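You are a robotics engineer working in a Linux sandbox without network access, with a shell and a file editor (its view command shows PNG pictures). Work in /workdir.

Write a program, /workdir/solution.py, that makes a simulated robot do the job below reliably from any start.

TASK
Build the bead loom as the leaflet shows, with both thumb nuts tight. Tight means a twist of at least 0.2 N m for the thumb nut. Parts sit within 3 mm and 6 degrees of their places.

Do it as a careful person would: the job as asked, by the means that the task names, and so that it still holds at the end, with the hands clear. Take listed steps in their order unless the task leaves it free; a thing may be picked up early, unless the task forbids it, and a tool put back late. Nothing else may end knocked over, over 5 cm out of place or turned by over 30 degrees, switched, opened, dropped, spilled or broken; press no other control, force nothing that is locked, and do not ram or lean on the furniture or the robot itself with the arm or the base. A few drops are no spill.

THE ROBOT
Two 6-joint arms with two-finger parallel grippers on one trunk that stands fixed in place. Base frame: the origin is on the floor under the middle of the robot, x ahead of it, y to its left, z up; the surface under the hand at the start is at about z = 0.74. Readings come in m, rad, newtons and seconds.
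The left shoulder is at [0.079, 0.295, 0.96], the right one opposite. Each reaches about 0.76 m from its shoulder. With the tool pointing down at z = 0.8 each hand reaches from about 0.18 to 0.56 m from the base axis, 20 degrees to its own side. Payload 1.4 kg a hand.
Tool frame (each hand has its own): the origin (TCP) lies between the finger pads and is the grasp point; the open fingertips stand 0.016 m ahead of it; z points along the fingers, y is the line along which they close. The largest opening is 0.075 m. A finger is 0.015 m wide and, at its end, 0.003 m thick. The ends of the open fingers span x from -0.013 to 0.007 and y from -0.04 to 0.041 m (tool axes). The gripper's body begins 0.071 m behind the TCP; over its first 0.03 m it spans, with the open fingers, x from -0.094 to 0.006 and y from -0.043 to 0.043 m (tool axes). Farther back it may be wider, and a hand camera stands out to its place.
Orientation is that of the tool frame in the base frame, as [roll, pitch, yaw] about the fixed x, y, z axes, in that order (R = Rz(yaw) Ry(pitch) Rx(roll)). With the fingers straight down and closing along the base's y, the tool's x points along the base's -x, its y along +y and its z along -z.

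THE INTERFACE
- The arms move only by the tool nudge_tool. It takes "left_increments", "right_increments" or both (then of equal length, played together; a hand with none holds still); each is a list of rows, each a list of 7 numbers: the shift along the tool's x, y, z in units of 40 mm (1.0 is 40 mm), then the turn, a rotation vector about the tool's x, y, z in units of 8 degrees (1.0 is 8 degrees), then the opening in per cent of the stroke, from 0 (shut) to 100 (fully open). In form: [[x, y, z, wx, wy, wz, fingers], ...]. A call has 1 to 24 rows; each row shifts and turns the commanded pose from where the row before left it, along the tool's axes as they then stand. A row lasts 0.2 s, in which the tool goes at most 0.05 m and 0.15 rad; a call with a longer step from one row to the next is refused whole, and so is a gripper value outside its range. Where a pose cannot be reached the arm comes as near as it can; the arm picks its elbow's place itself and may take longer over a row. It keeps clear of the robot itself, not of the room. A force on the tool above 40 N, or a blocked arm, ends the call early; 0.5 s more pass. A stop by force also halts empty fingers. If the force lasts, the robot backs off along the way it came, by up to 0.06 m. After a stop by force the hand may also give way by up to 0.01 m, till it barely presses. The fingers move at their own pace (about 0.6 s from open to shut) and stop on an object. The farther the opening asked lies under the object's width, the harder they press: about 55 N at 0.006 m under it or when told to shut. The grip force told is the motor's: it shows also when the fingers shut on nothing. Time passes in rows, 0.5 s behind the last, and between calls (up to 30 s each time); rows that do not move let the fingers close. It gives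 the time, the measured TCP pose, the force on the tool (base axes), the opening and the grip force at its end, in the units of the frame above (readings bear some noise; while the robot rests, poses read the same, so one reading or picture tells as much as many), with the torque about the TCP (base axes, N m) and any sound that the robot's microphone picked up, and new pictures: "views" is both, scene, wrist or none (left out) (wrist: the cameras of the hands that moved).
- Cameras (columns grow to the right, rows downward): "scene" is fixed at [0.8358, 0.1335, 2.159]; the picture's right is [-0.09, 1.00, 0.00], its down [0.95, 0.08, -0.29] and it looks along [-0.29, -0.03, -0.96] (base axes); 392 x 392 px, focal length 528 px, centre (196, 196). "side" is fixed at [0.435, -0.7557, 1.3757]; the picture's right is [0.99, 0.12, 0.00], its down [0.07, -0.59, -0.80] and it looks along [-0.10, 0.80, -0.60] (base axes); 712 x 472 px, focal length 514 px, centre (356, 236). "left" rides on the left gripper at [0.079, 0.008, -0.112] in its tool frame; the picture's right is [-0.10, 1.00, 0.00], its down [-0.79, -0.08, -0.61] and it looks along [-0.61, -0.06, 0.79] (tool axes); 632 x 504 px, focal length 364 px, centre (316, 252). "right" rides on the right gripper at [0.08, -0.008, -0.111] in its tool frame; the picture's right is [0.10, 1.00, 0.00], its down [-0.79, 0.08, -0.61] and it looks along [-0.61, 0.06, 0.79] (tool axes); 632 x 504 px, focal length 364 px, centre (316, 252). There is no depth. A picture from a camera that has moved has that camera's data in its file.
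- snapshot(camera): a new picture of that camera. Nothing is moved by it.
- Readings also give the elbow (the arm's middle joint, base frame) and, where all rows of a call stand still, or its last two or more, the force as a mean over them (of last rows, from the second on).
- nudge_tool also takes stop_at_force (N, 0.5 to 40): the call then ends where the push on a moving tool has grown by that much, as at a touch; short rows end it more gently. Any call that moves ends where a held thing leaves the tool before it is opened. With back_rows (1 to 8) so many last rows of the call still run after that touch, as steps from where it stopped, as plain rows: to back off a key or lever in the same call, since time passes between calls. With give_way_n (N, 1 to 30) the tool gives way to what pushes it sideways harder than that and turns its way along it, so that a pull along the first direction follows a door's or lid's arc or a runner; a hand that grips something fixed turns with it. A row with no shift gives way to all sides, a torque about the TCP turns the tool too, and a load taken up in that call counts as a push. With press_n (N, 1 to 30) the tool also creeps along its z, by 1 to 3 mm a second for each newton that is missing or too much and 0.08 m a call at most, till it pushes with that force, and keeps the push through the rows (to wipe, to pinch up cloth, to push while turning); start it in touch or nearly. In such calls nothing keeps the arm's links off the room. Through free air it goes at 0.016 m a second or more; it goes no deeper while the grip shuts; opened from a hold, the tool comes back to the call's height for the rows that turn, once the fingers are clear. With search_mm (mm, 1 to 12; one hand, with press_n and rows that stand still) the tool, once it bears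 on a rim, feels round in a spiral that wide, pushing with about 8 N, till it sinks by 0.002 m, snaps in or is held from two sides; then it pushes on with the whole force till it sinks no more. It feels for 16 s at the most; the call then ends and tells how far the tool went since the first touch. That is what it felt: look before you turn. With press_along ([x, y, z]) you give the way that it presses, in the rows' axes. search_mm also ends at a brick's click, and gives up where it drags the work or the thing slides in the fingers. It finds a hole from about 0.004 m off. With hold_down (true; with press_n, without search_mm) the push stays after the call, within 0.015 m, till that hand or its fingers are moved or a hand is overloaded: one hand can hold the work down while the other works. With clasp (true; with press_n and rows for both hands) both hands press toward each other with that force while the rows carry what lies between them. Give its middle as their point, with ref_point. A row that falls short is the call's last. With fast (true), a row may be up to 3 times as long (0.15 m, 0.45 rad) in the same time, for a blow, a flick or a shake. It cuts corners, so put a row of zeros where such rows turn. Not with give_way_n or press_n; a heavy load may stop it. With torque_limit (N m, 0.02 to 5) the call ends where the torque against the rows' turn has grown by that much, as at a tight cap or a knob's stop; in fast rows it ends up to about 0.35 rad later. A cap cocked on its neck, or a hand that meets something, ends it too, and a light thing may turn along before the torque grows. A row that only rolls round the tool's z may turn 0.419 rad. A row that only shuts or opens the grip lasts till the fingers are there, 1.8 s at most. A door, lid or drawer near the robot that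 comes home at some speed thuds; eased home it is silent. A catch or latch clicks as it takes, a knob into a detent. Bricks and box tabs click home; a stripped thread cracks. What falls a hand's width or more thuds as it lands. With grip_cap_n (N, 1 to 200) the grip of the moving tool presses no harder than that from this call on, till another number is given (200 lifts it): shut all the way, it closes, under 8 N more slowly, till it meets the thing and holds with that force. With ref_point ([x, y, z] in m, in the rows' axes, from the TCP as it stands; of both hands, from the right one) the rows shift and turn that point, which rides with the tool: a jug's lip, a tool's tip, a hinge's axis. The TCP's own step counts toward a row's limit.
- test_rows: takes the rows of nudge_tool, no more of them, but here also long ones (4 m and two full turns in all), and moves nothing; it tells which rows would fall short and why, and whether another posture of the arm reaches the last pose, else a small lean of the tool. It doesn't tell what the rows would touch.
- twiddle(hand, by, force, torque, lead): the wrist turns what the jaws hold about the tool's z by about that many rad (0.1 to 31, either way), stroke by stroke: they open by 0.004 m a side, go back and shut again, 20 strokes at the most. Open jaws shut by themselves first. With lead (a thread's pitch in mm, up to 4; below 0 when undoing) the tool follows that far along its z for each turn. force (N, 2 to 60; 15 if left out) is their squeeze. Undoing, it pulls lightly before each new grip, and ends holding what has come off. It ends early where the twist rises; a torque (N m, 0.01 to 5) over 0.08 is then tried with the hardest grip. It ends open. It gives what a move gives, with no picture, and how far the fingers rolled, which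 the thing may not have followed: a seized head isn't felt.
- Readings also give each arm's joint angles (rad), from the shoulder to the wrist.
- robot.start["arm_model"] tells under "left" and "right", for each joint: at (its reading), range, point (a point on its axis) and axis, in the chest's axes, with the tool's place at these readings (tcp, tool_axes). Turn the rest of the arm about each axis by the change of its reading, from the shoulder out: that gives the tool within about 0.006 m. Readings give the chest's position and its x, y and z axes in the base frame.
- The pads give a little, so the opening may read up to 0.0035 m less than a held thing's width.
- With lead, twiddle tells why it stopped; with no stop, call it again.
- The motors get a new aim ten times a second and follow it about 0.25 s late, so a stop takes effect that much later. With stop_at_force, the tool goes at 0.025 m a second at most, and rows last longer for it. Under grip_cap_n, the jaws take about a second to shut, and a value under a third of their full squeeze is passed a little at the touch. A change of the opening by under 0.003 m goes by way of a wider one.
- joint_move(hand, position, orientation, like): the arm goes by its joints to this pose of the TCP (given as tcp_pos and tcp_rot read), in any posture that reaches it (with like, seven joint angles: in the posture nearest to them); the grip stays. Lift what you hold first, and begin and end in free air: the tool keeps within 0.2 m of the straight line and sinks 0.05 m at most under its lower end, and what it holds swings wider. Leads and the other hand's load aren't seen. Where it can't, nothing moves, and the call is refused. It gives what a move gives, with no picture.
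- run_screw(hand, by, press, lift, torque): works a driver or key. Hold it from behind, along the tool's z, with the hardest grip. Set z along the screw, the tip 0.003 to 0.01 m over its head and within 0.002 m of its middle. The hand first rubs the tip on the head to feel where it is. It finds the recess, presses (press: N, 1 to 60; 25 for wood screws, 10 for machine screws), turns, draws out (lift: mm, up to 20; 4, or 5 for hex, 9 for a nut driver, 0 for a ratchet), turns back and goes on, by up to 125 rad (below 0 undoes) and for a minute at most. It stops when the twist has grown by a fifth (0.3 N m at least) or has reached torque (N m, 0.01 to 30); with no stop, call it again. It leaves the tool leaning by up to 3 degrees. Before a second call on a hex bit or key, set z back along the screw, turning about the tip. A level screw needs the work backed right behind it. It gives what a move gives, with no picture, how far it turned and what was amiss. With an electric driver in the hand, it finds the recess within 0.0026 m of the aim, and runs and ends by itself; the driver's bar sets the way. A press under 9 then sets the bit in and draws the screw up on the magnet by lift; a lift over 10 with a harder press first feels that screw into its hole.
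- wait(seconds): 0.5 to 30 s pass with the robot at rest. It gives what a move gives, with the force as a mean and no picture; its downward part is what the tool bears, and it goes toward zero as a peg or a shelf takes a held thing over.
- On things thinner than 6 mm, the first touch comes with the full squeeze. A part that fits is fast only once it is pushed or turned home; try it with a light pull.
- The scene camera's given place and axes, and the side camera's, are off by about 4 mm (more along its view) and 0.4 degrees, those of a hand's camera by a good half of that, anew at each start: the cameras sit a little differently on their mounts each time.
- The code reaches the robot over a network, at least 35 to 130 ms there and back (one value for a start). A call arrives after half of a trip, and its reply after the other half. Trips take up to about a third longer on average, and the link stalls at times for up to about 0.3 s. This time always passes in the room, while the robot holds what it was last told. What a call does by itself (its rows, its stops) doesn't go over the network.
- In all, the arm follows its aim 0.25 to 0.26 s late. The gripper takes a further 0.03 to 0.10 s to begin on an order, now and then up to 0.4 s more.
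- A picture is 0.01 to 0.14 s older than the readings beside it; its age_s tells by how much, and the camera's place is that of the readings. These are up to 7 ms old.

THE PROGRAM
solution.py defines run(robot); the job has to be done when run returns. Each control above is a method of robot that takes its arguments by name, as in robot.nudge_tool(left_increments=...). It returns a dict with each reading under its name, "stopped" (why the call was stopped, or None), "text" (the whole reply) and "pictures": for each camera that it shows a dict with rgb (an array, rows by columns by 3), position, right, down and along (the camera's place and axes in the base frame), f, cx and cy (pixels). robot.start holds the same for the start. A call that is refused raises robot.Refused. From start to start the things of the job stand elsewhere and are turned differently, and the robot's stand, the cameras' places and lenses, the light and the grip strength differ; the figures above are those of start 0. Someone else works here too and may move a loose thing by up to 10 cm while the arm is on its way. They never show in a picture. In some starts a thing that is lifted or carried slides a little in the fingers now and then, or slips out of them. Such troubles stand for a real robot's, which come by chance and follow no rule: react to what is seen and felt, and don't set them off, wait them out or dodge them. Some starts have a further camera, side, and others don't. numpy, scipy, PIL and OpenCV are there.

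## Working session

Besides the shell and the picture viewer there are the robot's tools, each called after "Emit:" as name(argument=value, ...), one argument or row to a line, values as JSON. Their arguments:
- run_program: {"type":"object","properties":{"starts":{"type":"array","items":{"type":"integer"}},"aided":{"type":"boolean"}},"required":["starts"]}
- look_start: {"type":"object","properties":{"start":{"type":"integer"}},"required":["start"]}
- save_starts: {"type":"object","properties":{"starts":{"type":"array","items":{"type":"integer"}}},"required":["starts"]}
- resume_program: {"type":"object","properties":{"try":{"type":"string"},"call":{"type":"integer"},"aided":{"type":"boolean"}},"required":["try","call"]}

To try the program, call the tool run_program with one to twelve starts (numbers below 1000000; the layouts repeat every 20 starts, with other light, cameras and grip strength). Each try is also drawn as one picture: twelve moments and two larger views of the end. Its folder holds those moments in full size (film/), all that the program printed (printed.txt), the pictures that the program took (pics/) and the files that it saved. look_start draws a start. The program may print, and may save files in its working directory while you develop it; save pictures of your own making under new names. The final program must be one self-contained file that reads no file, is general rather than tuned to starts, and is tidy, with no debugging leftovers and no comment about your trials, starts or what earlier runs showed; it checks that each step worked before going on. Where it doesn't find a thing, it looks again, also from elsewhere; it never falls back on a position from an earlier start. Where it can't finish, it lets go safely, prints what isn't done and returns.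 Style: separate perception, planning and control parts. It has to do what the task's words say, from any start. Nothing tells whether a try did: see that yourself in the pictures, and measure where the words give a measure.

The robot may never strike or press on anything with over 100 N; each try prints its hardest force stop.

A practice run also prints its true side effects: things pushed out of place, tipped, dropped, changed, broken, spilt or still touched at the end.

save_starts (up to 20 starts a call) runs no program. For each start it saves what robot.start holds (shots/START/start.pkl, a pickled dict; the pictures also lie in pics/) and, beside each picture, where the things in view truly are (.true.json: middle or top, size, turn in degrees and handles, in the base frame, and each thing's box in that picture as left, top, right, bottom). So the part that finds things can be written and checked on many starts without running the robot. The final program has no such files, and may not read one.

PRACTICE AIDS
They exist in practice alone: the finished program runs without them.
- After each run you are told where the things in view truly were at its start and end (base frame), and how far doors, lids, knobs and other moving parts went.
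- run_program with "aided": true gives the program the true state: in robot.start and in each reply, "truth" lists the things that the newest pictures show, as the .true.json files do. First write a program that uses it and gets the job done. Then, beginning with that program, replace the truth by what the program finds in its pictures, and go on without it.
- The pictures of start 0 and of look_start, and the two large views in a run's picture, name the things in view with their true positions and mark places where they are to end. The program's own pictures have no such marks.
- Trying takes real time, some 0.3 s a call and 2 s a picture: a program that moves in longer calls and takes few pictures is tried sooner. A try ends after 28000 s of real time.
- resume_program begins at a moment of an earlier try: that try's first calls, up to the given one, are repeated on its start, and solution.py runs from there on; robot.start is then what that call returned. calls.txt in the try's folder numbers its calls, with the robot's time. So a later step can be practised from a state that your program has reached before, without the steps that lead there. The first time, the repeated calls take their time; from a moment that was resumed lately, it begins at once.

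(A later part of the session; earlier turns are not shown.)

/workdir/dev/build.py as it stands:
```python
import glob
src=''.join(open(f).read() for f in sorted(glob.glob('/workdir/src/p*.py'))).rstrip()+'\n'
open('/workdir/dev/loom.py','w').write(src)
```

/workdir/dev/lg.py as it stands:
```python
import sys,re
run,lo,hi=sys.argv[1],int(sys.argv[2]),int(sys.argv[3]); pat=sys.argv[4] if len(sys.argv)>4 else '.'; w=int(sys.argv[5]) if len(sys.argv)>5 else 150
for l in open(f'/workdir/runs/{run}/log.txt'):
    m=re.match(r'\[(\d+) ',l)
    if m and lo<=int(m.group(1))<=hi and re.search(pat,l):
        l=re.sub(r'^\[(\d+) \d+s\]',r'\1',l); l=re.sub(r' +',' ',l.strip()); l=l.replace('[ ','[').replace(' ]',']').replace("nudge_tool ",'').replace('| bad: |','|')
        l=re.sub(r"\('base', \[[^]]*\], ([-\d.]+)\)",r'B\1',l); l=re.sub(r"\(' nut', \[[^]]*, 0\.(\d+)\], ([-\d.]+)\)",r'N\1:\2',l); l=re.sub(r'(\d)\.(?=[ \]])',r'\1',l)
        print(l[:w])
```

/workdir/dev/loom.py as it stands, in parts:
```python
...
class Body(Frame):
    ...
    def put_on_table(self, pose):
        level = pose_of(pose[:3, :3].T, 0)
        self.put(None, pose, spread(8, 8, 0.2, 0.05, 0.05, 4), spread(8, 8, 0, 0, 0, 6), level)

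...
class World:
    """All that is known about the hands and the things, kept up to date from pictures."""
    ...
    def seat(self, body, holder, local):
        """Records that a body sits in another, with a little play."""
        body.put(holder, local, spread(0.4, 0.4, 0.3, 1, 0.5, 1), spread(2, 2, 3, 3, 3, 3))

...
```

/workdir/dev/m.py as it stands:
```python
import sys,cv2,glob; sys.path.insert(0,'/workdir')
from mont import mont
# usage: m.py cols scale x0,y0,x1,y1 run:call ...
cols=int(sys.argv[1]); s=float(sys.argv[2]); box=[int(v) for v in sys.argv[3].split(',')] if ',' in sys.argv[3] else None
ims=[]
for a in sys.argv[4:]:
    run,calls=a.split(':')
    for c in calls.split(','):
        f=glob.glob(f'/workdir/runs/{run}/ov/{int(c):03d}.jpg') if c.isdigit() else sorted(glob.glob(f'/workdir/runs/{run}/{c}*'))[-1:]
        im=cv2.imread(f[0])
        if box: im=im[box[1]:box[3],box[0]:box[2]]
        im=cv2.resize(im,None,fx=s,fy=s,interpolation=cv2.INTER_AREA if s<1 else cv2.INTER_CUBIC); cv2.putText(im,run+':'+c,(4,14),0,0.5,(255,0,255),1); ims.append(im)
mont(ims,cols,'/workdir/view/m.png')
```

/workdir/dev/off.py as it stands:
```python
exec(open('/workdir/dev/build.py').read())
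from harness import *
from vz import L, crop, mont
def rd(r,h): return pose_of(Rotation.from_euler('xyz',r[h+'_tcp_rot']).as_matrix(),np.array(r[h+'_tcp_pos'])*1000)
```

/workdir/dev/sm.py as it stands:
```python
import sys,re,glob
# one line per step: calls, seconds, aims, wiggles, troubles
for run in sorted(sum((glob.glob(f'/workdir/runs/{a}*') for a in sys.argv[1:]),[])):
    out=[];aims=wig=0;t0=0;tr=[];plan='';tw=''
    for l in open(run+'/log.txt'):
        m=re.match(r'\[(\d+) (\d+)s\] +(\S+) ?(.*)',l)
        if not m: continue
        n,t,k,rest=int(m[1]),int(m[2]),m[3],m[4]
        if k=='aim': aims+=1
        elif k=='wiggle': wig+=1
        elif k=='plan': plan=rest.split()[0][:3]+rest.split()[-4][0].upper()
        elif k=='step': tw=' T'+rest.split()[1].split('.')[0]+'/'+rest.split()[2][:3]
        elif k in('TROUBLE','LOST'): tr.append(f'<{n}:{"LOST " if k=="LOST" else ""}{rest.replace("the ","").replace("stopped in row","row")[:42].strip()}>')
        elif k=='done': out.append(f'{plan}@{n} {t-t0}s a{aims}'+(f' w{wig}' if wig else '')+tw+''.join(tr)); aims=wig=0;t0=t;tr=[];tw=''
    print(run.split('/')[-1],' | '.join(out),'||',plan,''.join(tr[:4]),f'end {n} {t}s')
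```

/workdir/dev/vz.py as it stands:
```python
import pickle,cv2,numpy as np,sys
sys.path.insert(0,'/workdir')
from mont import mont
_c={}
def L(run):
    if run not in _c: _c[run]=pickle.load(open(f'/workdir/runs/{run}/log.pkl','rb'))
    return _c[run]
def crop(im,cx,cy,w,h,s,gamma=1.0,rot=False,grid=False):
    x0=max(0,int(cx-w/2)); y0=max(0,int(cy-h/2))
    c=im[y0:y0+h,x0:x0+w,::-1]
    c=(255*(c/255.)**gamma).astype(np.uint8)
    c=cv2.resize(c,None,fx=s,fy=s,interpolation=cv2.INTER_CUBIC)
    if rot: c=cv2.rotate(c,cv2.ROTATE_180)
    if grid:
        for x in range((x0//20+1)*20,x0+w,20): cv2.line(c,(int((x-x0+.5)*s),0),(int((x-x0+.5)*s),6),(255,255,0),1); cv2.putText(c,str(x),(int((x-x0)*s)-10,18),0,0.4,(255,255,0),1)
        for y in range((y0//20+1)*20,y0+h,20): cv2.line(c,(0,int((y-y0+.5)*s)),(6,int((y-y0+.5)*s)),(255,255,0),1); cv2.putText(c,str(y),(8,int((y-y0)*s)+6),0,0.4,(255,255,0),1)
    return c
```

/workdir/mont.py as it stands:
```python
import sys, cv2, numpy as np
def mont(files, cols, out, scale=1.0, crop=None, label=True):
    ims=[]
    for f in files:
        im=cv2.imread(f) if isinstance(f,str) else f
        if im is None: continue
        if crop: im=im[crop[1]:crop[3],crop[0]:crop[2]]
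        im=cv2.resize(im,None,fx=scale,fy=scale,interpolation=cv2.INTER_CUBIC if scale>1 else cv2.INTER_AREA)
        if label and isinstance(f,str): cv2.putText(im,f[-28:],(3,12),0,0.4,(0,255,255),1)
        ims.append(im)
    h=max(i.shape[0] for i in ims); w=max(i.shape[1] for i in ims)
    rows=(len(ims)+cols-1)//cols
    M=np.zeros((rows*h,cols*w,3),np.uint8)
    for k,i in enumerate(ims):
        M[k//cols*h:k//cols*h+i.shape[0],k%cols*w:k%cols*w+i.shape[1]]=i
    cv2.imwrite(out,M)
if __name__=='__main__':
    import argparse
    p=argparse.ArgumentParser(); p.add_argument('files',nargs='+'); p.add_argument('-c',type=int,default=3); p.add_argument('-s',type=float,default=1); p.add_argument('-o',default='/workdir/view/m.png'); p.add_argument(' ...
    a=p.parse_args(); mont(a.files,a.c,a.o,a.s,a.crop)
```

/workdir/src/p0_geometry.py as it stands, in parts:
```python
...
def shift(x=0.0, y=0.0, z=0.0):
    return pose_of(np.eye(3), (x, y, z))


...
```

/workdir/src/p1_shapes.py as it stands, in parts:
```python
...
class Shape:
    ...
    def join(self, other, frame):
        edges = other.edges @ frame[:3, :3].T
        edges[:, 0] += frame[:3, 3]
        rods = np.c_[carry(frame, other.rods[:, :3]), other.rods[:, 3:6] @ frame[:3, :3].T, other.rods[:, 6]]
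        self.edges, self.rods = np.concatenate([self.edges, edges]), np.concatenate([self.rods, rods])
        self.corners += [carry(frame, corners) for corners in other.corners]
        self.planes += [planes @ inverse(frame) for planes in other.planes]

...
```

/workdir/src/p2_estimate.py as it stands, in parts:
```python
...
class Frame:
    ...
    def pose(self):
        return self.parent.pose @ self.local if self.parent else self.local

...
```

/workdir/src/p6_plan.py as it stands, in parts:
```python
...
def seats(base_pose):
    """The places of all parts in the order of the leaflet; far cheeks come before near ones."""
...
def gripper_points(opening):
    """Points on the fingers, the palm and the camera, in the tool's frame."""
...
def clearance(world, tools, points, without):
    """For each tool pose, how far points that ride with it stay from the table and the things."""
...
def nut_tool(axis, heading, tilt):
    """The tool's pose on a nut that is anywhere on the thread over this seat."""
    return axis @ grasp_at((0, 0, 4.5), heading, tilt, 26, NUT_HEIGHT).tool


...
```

Emit:
run_program(
  starts=[21,26,29],
  aided=true,
)

```text
start 21: the program ran to its end; ended at 1006 s after 406 calls; force stops 0; side effects: none; picture: runs/019_start21/film.png
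truly, at the start (base frame, m): loom base middle [0.455, 0.099, 0.766], turned -93.0 degrees; loom cheek middle [0.352, 0.404, 0.785], turned -21.0 degrees; loom cheek middle [0.334, 0.359, 0.785], turned -21.0 degrees; warp roller middle [0.507, 0.401, 0.76], turned -114.0 degrees; spring reed middle [0.488, 0.356, 0.76], turned -114.0 degrees; clamp bar middle [0.412, 0.504, 0.745], turned 83.0 degrees; teal thread spool middle [0.599, 0.04, 0.758], turned -59.0 degrees; loom cheek middle [0.334, -0.142, 0.785], turned -15.0 degrees; loom cheek middle [0.322, -0.188, 0.785], turned -15.0 degrees; warp roller middle [0.503, -0.144, 0.76], turned -93.0 degrees; spring reed middle [0.5, -0.192, 0.76], turned -93.0 degrees; clamp bar middle [0.349, -0.313, 0.745], turned 175.0 degrees; red thread spool middle [0.591, 0.254, 0.758], turned -4.0 degrees; thumb nut middle [0.62, 0.171, 0.747], turned 67.0 degrees; thumb nut middle [0.549, -0.325, 0.747], turned 90.0 degrees; cheek stand middle [0.351, 0.378, 0.748], turned -21.0 degrees
truly, at the end (base frame, m): loom base middle [0.453, 0.099, 0.766], turned -94.0 degrees; loom cheek middle [0.401, -0.013, 0.787], turned -94.0 degrees; loom cheek middle [0.506, 0.212, 0.787], turned 86.0 degrees; warp roller middle [0.462, 0.245, 0.792], turned -94.0 degrees; spring reed middle [0.459, 0.21, 0.819], turned -94.0 degrees; clamp bar middle [0.459, 0.181, 0.775], turned 87.0 degrees; teal thread spool middle [0.455, 0.124, 0.776], turned -48.0 degrees; loom cheek middle [0.416, 0.218, 0.787], turned 86.0 degrees; loom cheek middle [0.491, -0.019, 0.787], turned -94.0 degrees; warp roller middle [0.443, -0.046, 0.792], turned -94.0 degrees; spring reed middle [0.446, -0.01, 0.819], turned -94.0 degrees; clamp bar middle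 [0.448, 0.018, 0.775], turned -94.0 degrees; red thread spool middle [0.451, 0.076, 0.776], turned -68.0 degrees; thumb nut middle [0.459, 0.181, 0.787], turned -18.0 degrees; thumb nut middle [0.448, 0.018, 0.787], turned 95.0 degrees; cheek stand middle [0.351, 0.378, 0.748], turned -21.0 degrees
Trying again: the roller has moved.
The loom is built.

start 26: the program ran to its end; ended at 1125 s after 471 calls; force stops 0; side effects: none; picture: runs/019_start26/film.png
truly, at the start (base frame, m): loom base middle [0.515, 0.035, 0.766], turned 91.0 degrees; loom cheek middle [0.342, 0.232, 0.785], turned -3.0 degrees; loom cheek middle [0.34, 0.184, 0.785], turned -3.0 degrees; warp roller middle [0.519, 0.349, 0.76], turned -69.0 degrees; spring reed middle [0.536, 0.304, 0.76], turned -69.0 degrees; clamp bar middle [0.408, 0.444, 0.745], turned -11.0 degrees; teal thread spool middle [0.443, -0.389, 0.758], turned 121.0 degrees; loom cheek middle [0.335, -0.127, 0.785], turned 10.0 degrees; loom cheek middle [0.344, -0.175, 0.785], turned 10.0 degrees; warp roller middle [0.569, -0.254, 0.76], turned -102.0 degrees; spring reed middle [0.559, -0.301, 0.76], turned -102.0 degrees; clamp bar middle [0.404, -0.266, 0.745], turned 115.0 degrees; red thread spool middle [0.588, 0.483, 0.758], turned 162.0 degrees; thumb nut middle [0.38, -0.036, 0.747], turned -104.0 degrees; thumb nut middle [0.279, -0.263, 0.747], turned -91.0 degrees; cheek stand middle [0.348, -0.149, 0.748], turned 10.0 degrees
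truly, at the end (base frame, m): loom base middle [0.501, -0.002, 0.766], turned 131.0 degrees; loom cheek middle [0.391, 0.057, 0.787], turned 131.0 degrees; loom cheek middle [0.611, -0.06, 0.787], turned -49.0 degrees; warp roller middle [0.405, 0.109, 0.792], turned -49.0 degrees; spring reed middle [0.429, 0.082, 0.819], turned -49.0 degrees; clamp bar middle [0.447, 0.06, 0.775], turned -49.0 degrees; teal thread spool middle [0.485, 0.016, 0.776], turned 178.0 degrees; loom cheek middle [0.459, 0.115, 0.787], turned 131.0 degrees; loom cheek middle [0.543, -0.119, 0.787], turned -49.0 degrees; warp roller middle [0.597, -0.112, 0.792], turned -49.0 degrees; spring reed middle [0.572, -0.086, 0.819], turned -49.0 degrees; clamp bar middle [0.554, -0.064, 0.775], turned 134.0 degrees; red thread spool middle [0.517, -0.02, 0.776], turned 143.0 degrees; thumb nut middle [0.447, 0.06, 0.787], turned -83.0 degrees; thumb nut middle [0.554, -0.064, 0.787], turned -133.0 degrees; cheek stand middle [0.335, 0.204, 0.748], turned -22.0 degrees
Trying again: the base is not where it was.
Trying again: the right arm is too short.
The loom is built.

start 29: the program ran to its end; ended at 1528 s after 579 calls; force stops 0; side effects: none; picture: runs/019_start29/film.png
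truly, at the start (base frame, m): loom base middle [0.458, -0.063, 0.766], turned -94.0 degrees; loom cheek middle [0.409, 0.272, 0.785], turned -11.0 degrees; loom cheek middle [0.399, 0.225, 0.785], turned -11.0 degrees; warp roller middle [0.54, 0.256, 0.76], turned -96.0 degrees; spring reed middle [0.536, 0.208, 0.76], turned -96.0 degrees; clamp bar middle [0.315, 0.049, 0.745], turned 179.0 degrees; teal thread spool middle [0.459, -0.561, 0.758], turned -148.0 degrees; loom cheek middle [0.387, -0.336, 0.785], turned -6.0 degrees; loom cheek middle [0.382, -0.383, 0.785], turned -6.0 degrees; warp roller middle [0.574, -0.295, 0.76], turned -78.0 degrees; spring reed middle [0.584, -0.343, 0.76], turned -78.0 degrees; clamp bar middle [0.521, -0.437, 0.745], turned 137.0 degrees; red thread spool middle [0.354, 0.351, 0.758], turned -178.0 degrees; thumb nut middle [0.311, 0.24, 0.747], turned -19.0 degrees; thumb nut middle [0.382, -0.45, 0.747], turned -82.0 degrees; cheek stand middle [0.413, 0.247, 0.748], turned -11.0 degrees
truly, at the end (base frame, m): loom base middle [0.457, -0.062, 0.766], turned -94.0 degrees; loom cheek middle [0.421, 0.057, 0.787], turned 86.0 degrees; loom cheek middle [0.51, 0.05, 0.787], turned 86.0 degrees; warp roller middle [0.467, 0.083, 0.792], turned -94.0 degrees; spring reed middle [0.465, 0.047, 0.819], turned -94.0 degrees; clamp bar middle [0.463, 0.02, 0.775], turned -94.0 degrees; teal thread spool middle [0.459, -0.561, 0.758], turned -148.0 degrees; loom cheek middle [0.493, -0.181, 0.787], turned -94.0 degrees; loom cheek middle [0.403, -0.175, 0.787], turned -94.0 degrees; warp roller middle [0.445, -0.208, 0.792], turned -94.0 degrees; spring reed middle [0.584, -0.343, 0.76], turned -78.0 degrees; clamp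 bar middle [0.45, -0.145, 0.775], turned 87.0 degrees; red thread spool middle [0.354, 0.351, 0.758], turned -178.0 degrees; thumb nut middle [0.463, 0.019, 0.787], turned -43.0 degrees; thumb nut middle [0.451, -0.144, 0.787], turned -94.0 degrees; cheek stand middle [0.393, -0.36, 0.748], turned -6.0 degrees
Trying again: the reed is not where it was.
Trying again: the reed is nowhere to be seen.
Trying again: the reed is nowhere to be seen.
Trying again: the reed is nowhere to be seen.
Trying again: the reed is nowhere to be seen.
Trying again: the reed is nowhere to be seen.
Trying again: the reed is nowhere to be seen.
Not done: reed, teal spool, red spool
```

```bash
cd /workdir; python dev/sm.py 019; cp dev/loom.py /tmp/loom_019.py
```

```text
019_start21 cheL@39 113s a4 w1 | cheL@57 39s a3 | cheR@79 48s a6 | cheL@98 40s a3 | barL@116 37s a4 | barR@139 56s a4 w2 | nutL@210 208s a8 T57/-0. | nutR@283 215s a7 T55/-0. | rolL@306 45s a4<286:roller has moved> | rolR@324 37s a3 | reeL@342 36s a3 | reeR@359 35s a3 | teaL@381 47s a5 | redL@400 39s a5 || redL  end 406 1006s
019_start26 cheL@37 108s a3 | cheL@57 42s a5 | cheR@76 43s a3 | cheR@94 36s a3 | barL@113 39s a2 | barR@135 49s a4 w1 | nutL@208 202s a4 T53/0.1 | nutR@344 330s a7 w1 T61/0.1<240:LOST base [499.5  28.5 741. ]><240:base is not where it was><259:right arm is too short> | rolL@363 41s a3 | rolR@384 46s a6 | reeL@402 38s a3 | reeR@423 44s a7 | teaR@444 50s a4 w2 | redL@465 44s a4 || redL  end 471 1124s
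019_start29 cheL@38 119s a2 w1 | cheL@56 38s a3 | cheR@78 52s a5 w1 | cheR@96 41s a2 w1 | barL@118 51s a4 w1 | barR@138 44s a4 | nutL@219 221s a6 w1 T55/-0. | nutR@288 200s a4 T59/-0. | rolL@309 44s a5 | rolR@330 44s a6 | reeL@347 34s a2 || reeR <351:LOST reed [ 597.3 -321.4  761.3]><351:reed is not where it was><390:reed is nowhere to be seen><428:reed is nowhere to be seen> end 579 1528s
```

View /workdir/runs/019_start26/film.png

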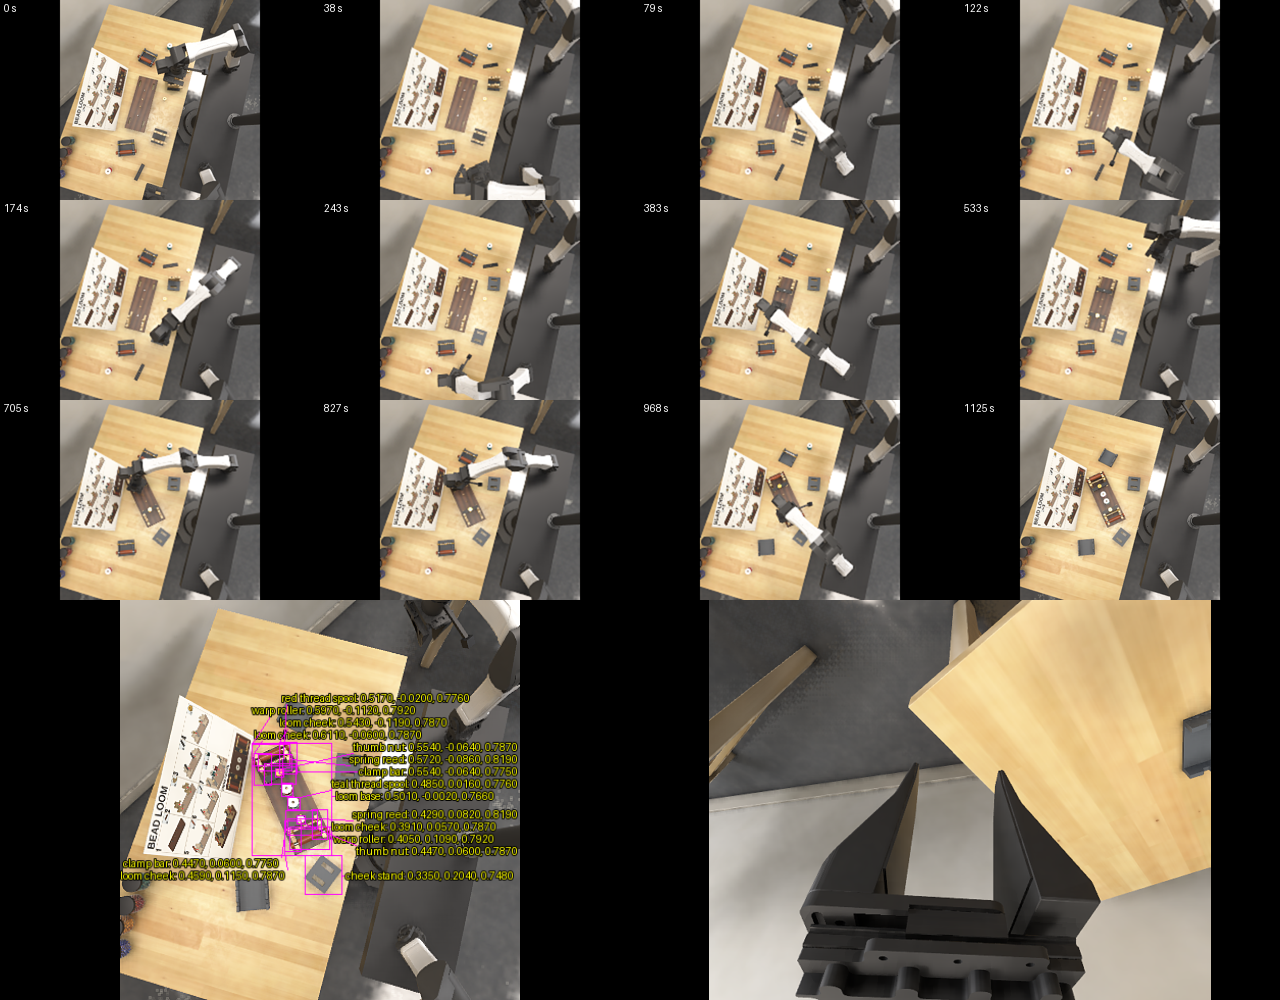

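```bash
cd /workdir; python dev/lg.py 019_start26 208 262 . 190 | cut -c1-190; echo; python dev/lg.py 018_start20 215 250 "stroke|end|LOST|TROU|!!" 190
```

```text
208 see l base 0.92/134 nut 0.76/86 | bad: reed 0.31/35 bar 0.54/144 | hand [0.1 0.5 0.2]
208 nut at [0 -0.1 -0.1] [B91.0, N787:-123.0]
208 done 6
208 plan nut right 0.39 8 26
213 see r nut 0.85/86 | hand [0.8 1.4 0.3]
214 see r nut 0.76/87 | hand [0.4 -0.5 -0.2]
214 aim [0.4 0 -1.1] 0.25
215 see r nut 0.78/86 | hand [0.3 -0 0]
215 at grasp [-1.3 -0.4 -0.3] [-1.3 -0.4 -0.3]
218 see r nut 0.83/55 | hand [-0.4 0.1 -0.3]
218 in hand [-0.4 0 0.5 -2.7 1.9 0.3] 24.20
221 see r base 0.94/300 nut 0.82/55 | hand [0.6 0.2 -0.5]
222 see r base 0.92/291 nut 0.81/55 | hand [-0.4 -0.1 0.2]
222 aim [-0.3 0.5 5.1] 0.18
223 see r base 0.91/293 nut 0.79/55 | hand [0 0.2 -0.1]
223 aim [-0.4 0.5 1.3] 0.25
224 see r base 0.92/277 nut 0.79/49 | hand [-0.2 -0 -0.1]
224 at [-0.5 0.2 5.4 -0.3 -0.1 0.1]
224 wiggle
225 see r base 0.92/276 nut 0.76/43 | hand [-0.2 -0.8 -0.1]
225 at [0.1 -0.3 -0.4 0.1 0.2 0.1]
228 see r base 0.93/301 nut 0.84/86 | hand [0.2 -0.5 0.2]
228 strokes right 20 540 390
230 see r base 0.91/209 nut 0.87/80 | hand [0.3 0.1 -0.4]
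231 see r base 0.92/197 | hand [-0.5 0.4 -0.1]
231 aim [2.5 0.7 3.2] 0.76
232 see r base 0.93/201 | hand [-0 0 -0]
232 aim [1.4 0.4 1] 0.34
234 see r base 0.78/115 | hand [-0.3 -0.4 -0.3]
235 stroke 0 [-1.9 1.3 1.9] [0.7 0.4 1.8] [B91.0, N787:-123.0, N793:-121.0]
236 end 390 [-0.2 0.1 1.3] 7.00 24.80
237 see r base 0.70/121 | hand [-0.1 0.2 -0.3]
238 stroke 150 [-0.3 4.8 1.7] [0.5 -0.9 1.7] [B96.0, N787:-118.0, N792:96.0]
239 end 390 [-0.7 1 1] 9.00 25.50
240 see r base 0.24/94 | bad: leafl 0.48/20 cheek 0.04/177 cheek 0.21/21 cheek 0.07/217 bar 0.15/78 nut 0.30/72 | hand [-0.4 -0.3 0.2]
240 LOST base [499.5 28.5 741]
240 TROUBLE the base is not where it was
247 see l | hand [-0.1 -0.6 0.4]
249 see r | hand [1.8 -0.5 -0.1]
249 found base [493.5 11.6 740] -59.87
249 strokes right 20 520 380
250 see r base 0.87/162 nut 0.84/86 | hand [-0.1 1 0.4]
251 see r base 0.92/151 | hand [-0.2 0.4 -0]
251 aim [0.5 1 1.8] 0.53
253 see r base 0.83/119 | hand [-0.2 1.4 0.4]
254 stroke 300 [-4 3.4 1.2] [-2.3 -0 -0.3] [B120.0, N787:-94.0, N792:-51.0]
255 end 380 [-0.5 -0.7 0.1] 9.00 24.70
256 see r base 0.88/133 | hand [-0.8 0.6 0.2]
257 stroke 440 [-4.1 1.6 0.2] [-3 1.4 -0.7] [B120.0, N787:-94.0, N792:172.0]
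258 end 380 [-0.9 -0.5 0.1] 7.00 25.00
259 see r base 0.73/289 | hand [-0.2 1.1 -0.3]
259 TROUBLE the right arm is too short
262 strokes right 25 135 55

220 stroke 0 [-0.1 3.6 2.1] [-0.5 1.3 1] [B-87.0, N787:153.0, N793:-152.0]
221 end 330 [-0 0.3 0.3] 5.00 25.00
222 LOST base [489.1 113.6 741.1]
222 TROUBLE the base is not where it was
226 strokes left 30 410 310
232 stroke 170 [-1.2 2.5 -1.2] [-1.4 -0.4 -0.8] [B-40.0, N787:-161.0, N792:83.0]
233 end 310 [1.1 2.3 0.1] 8.00 25.30
234 stroke 270 [0.2 1.2 -1.1] [0.2 1.2 -1.1] [B-40.0, N787:-161.0, N792:-11.0]
235 end 310 [0.8 0.6 -1] 5.00 24.80
236 stroke 370 [-0.5 1.3 -1.2] [-0.5 1.3 -1.2] [B-40.0, N787:-161.0, N792:-107.0]
237 end 310 [1 1.6 -1.1] 9.00 25.00
238 stroke 470 [-0.6 0 -0.9] [-0.6 0 -0.9] [B-40.0, N787:-161.0, N792:159.0]
239 end 310 [1.2 2.6 -1.4] 6.00 25.00
241 stroke 570 [-0.7 1.8 -2] [-0.3 -1.2 2.9] [B-40.0, N787:-161.0, N791:63.0]
242 end 310 [1 1.3 2.3] 3.00 24.90
244 stroke 670 [-1.3 1.3 -2] [-1.1 -1.1 -1.3] [B-40.0, N787:-161.0, N791:-29.0]
245 end 310 [1.1 0.2 -0.9] 5.00 25.40
247 stroke 770 [-0.8 2.2 -2.4] [-1.7 -1.5 0.3] [B-41.0, N787:-161.0, N791:-120.0]
248 end 310 [1.1 1.6 0.2] 9.00 25.20
249 stroke 870 [-0 1.2 -0.8] [-0 1.2 -0.8] [B-41.0, N787:-161.0, N791:147.0]
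250 end 310 [1.1 1 -1.2] 5.00 25.70
```

```bash
cd /workdir; python dev/m.py 3 0.55 - 019_start26:234,237,240,253,256,259 018_start20:219,222,227; grep -n "strokes" runs/01[89]_*/log.txt | cut -c1-90; ls runs/019_start26/film | head -20
```

```text
runs/018_start20/log.txt:189:[143 348s] strokes left 15 335 155
runs/018_start20/log.txt:276:[214 544s] strokes left 20 500 330
runs/018_start20/log.txt:290:[226 574s] strokes left 30 410 310
runs/018_start27/log.txt:192:[145 381s] strokes left 15 350 170
runs/018_start27/log.txt:274:[219 587s] strokes right 20 540 375
runs/018_start34/log.txt:179:[139 356s] strokes left 20 335 155
runs/018_start34/log.txt:267:[218 577s] strokes right 15 540 370
runs/018_start36/log.txt:173:[138 356s] strokes left 15 355 175
runs/018_start36/log.txt:254:[210 554s] strokes right 25 520 415
runs/019_start21/log.txt:186:[160 379s] strokes left 20 360 180
runs/019_start21/log.txt:270:[231 589s] strokes left 15 165 0
runs/019_start26/log.txt:168:[153 356s] strokes left 15 355 175
runs/019_start26/log.txt:246:[228 568s] strokes right 20 540 390
runs/019_start26/log.txt:264:[249 628s] strokes right 20 520 380
runs/019_start26/log.txt:276:[262 662s] strokes right 25 135 55
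runs/019_start29/log.txt:180:[157 391s] strokes left 20 340 160
runs/019_start29/log.txt:259:[235 600s] strokes right 20 540 370
00_0s.png
01_38s.png
02_79s.png
03_122s.png
04_174s.png
05_243s.png
06_383s.png
07_533s.png
08_705s.png
09_827s.png
10_968s.png
11_1125s.png
```

View /workdir/view/m.png

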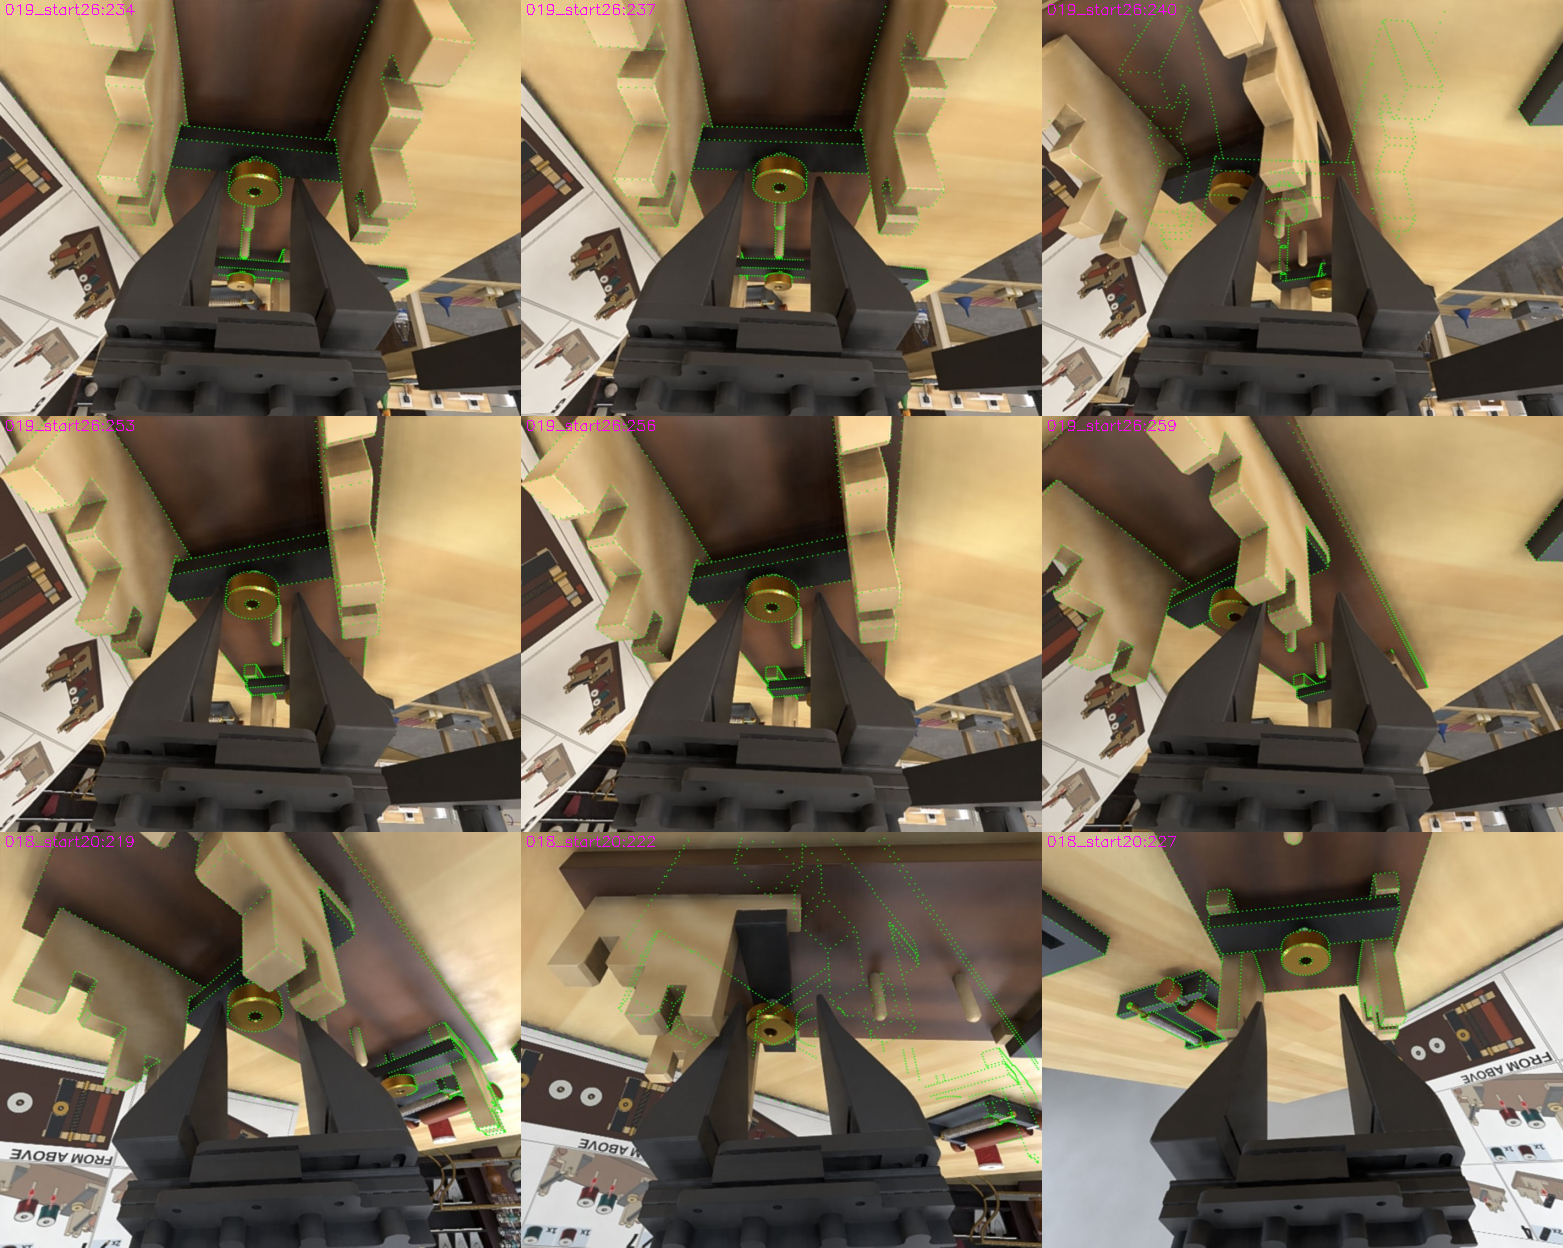

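```bash
cd /workdir/dev; cat > t27.py <<'E'
from off import *
w=World(); w.base.put_on_table(shift(500,0,740))
S=seats(w.base.pose)
for b in w.bodies[1:]: b.found=False
for s in S[:6]+[S[7]]:
    b=next(b for b in w.bodies if b.kind is s.kind and not b.found); w.seat(b,w.base,s.local)
axis=w.base.pose@shift(z=-THREAD)@S[6].local; print(axis[:3,3],axis[:3,0])
hs=np.arange(0,181,10); print('     ',' '.join('%4d'%h for h in hs))
for op in(36,32,26):
  for tilt in(-10,0,10,15,20,25,30):
    t=np.array([nut_tool(axis,h,tilt) for h in hs]); pts=gripper_points(op); pts=pts[pts[:,2]<4]
    print(op,'%3d'%tilt,' '.join('%4.0f'%c for c in clearance(w,t,pts,[b for b in w.bodies if b.kind is BAR])))
E
python t27.py
```

```text
[582.    0.  779.1] [1. 0. 0.]
         0   10   20   30   40   50   60   70   80   90  100  110  120  130  140  150  160  170  180
36 -10    4   -1   -2   -3   -2   -2    2   -3   -1   -4   -2   -3   -0    3    4    7    8    8   12
36   0    6    1    0   -5    0    1    5    1    1   -0   -2   -1    1    3    5    6    8    8    7
36  10    6    4    1    1    4    5    9   10    9    5    1    1    2    6    6    6    7    7    6
36  15    7    5    3    4    4    6    7   10   12    9    4    4    3    6    6    7    8    4    6
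36  20    9    7    5    7    6    3    6    6   12   12    7    7    5    5    8    9    6    3    6
36  25   10    7    7    7    4    2    4    4    8   11   11    9    8    6    7    9    4    3    4
36  30   10    8    7    7    6    4    1    2    5    9   10   11   11    8    7    7    2    2    3
32 -10    5    1   -3   -4   -1   -4    1   -1   -3   -2   -2   -3    2    4    6    8   10    9   12
32   0    8    1    1   -4    1    0    4    1    1   -0   -4   -0    2    5    6    8    9    9    8
32  10    8    6    2    1    5    4   10   10    9    5    1    1    3    6    7    7    9    6    8
32  15    8    7    4    4    6    6    7   10   12    9    4    4    5    7    8    9    8    6    7
32  20    9    7    6    6    8    5    6    7   12   12    8    7    6    6    9    9    6    5    6
32  25   10    9    8    8    6    4    4    4    8   11   12    9    9    7    8    9    4    4    5
32  30   12   10    8    8    7    5    2    2    5    9   10   12   11    7    9    6    2    2    5
26 -10    8    3   -2   -4   -3   -4   -0    1   -3    1   -3   -0    4    6    8    9   10   10   11
26   0    9    3    1   -2   -1    1    1    3    1    1   -4    1    4    7    8    9    9    9    9
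26  10   10    7    4    1    3    5    8   10    8    5    2    2    5    8    8   10   10    8    8
26  15   10    9    6    4    6    7    8   11   11    9    5    4    7    9    9   10    7    7    8
26  20   10   10    7    7    9    6    6    8   11   10    8    7    7    8   11   10    6    6    8
26  25   10   10    9    9    7    5    4    5    9   10   10    9    9   10   10    8    4    4    8
26  30   10   10   10    9    9    6    2    2    6    9   10   10    9    9    9    5    2    3    8
```

```bash
cd /workdir; python dev/lg.py 019_start29 288 300 . 170;  python dev/lg.py 019_start29 309 320 . 170; python dev/lg.py 019_start29 347 356 . 170; grep found runs/019_start29/log.txt | cut -c1-100; python dev/m.py 3 0.55 - 019_start29:312,315,318,351,353,355
```

```text
288 see r base 0.93/161 nut 0.76/86 | hand [0.2 -1.2 0.3]
288 nut at [0 -0 -0.4] [B-94.0, N787:-43.0, N787:-94.0]
288 done 7
288 plan roller left 0.10 8 22
292 see l rest 0.76/162 rolle 0.90/117 | hand [-1.3 0.1 -0.3]
293 see l rest 0.73/150 rolle 0.82/139 | hand [-0.7 -0.4 -0.1]
293 aim [0.4 -1.4 0.9] 0.36
294 see l rest 0.71/125 rolle 0.85/135 | hand [-0.4 -1 0.1]
294 at grasp [0 -1.2 -0.3] [0 -1.2 -0.3]
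297 see l rolle 0.77/117 | hand [-0 -0 -0.4]
297 in hand [-0.7 -0.3 0.3 -0.2 -0.5 -0] 20.40
299 see l base 0.93/145 rolle 0.77/117 | hand [0.2 0.8 0.1]
300 see l base 0.94/133 rolle 0.76/117 | hand [-0.9 -1 -0.1]
300 aim [-1.3 0.2 -3.4] 0.43
309 see l base 0.94/123 rolle 0.85/111 | hand [0.2 -1 -0.4]
309 done 8
309 plan roller right 10.69 5 22
312 see r rest 0.84/99 rolle 0.89/91 | bad: reed 0.19/102 | hand [-0 0.1 -0.6]
313 see r rest 0.81/129 rolle 0.81/120 | bad: reed 0.21/120 | hand [-0.1 0.6 0.2]
313 aim [0.9 -0.5 0.9] 0.40
314 see r rest 0.63/134 rolle 0.81/128 | bad: reed 0.10/47 | hand [-0.1 0.2 0.2]
314 at grasp [-0.4 0.5 -1] [-0.4 0.5 -1]
317 see r rolle 0.85/98 | bad: reed 0.20/104 | hand [-0.1 0.4 -0.3]
317 in hand [-0.5 0.1 1.1 0.1 -0 -0.3] 20.50
319 see r base 0.79/72 rolle 0.73/99 | bad: reed 0.23/107 | hand [2.1 -0.4 0.3]
320 see r base 0.74/52 rolle 0.73/101 | bad: reed 0.34/114 | hand [-2.5 -0.4 0.3]
320 aim [0.7 -0.9 -1.9] 0.59
347 see l base 0.91/136 reed 0.81/117 | hand [-0 -0.9 -0.3]
347 done 10
347 plan reed right 0.51 8 12
351 see r rest 0.79/128 reed 0.03/97 | hand [-0.4 -0.7 -0.5]
351 LOST reed [597.3 -321.4 761.3]
351 TROUBLE the reed is not where it was
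356 see r | hand [-1.6 -0.3 0.3]
[3 3s] found base [467.5 -64.4 740. ] 85.89
[3 3s] found leaflet [695.3  19.  740. ] -9.48
[4 8s] found rest [550.5 230.4 740. ] -5.68
[4 8s] found stand [425.8 245.3 740. ] -11.67
[5 12s] found bar [326.5  48.2 740. ] 88.26
[5 12s] found nut [323.5 239.8 740. ] -0.00
[10 34s] found red spool [366.6 350.8 740. ] -0.00
[13 53s] found rest [ 589.4 -322.7  740. ] 11.62
[14 56s] found stand [ 401.6 -363.8  740. ] -6.19
[17 67s] found bar [ 529.4 -439.4  740. ] 47.36
[17 67s] found teal spool [ 468.  -564.2  740. ] -0.00
[19 70s] found nut [ 390.8 -451.4  740. ] 0.00Traceback (most recent call last):
  File "/workdir/dev/m.py", line 10, in <module>
    im=cv2.imread(f[0])
                  ~^^^
IndexError: list index out of range
```

View /workdir/view/m.png

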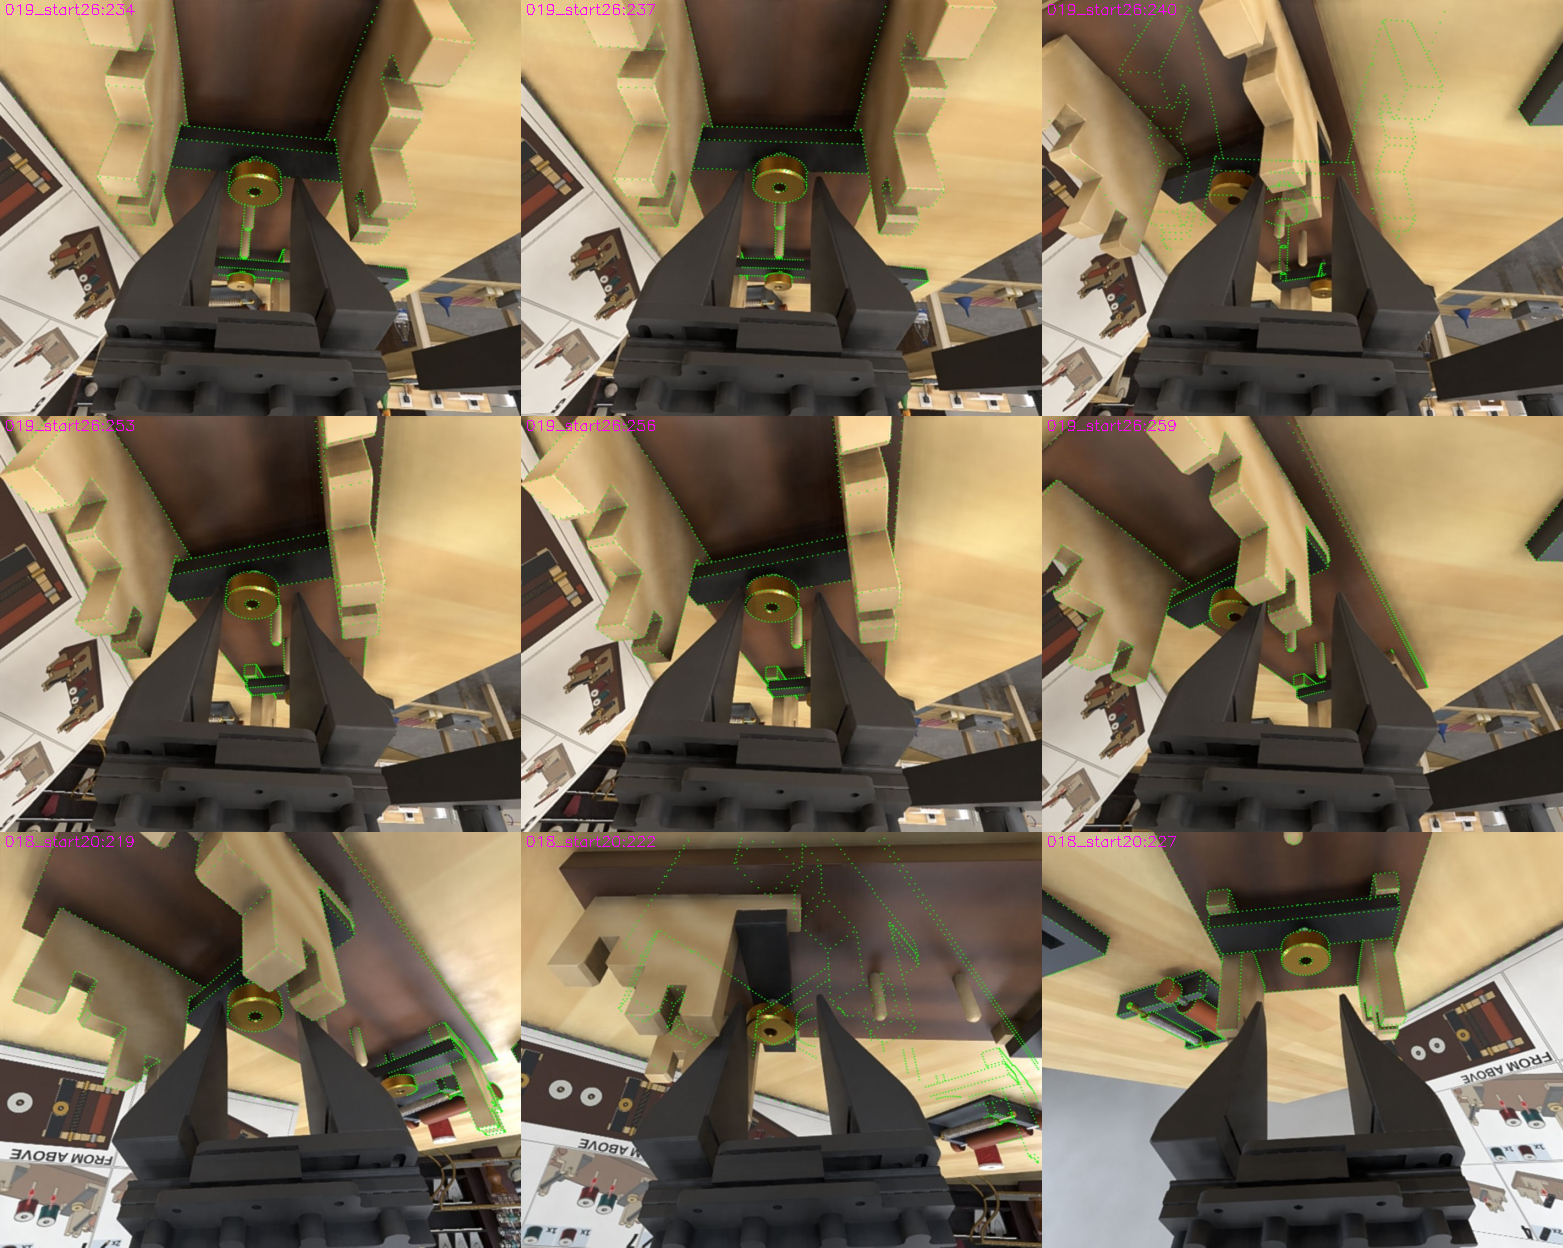

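```bash
cd /workdir; python dev/m.py 3 0.55 - 019_start29:13,14,312,314,351,356
```

```text
(no output)
```

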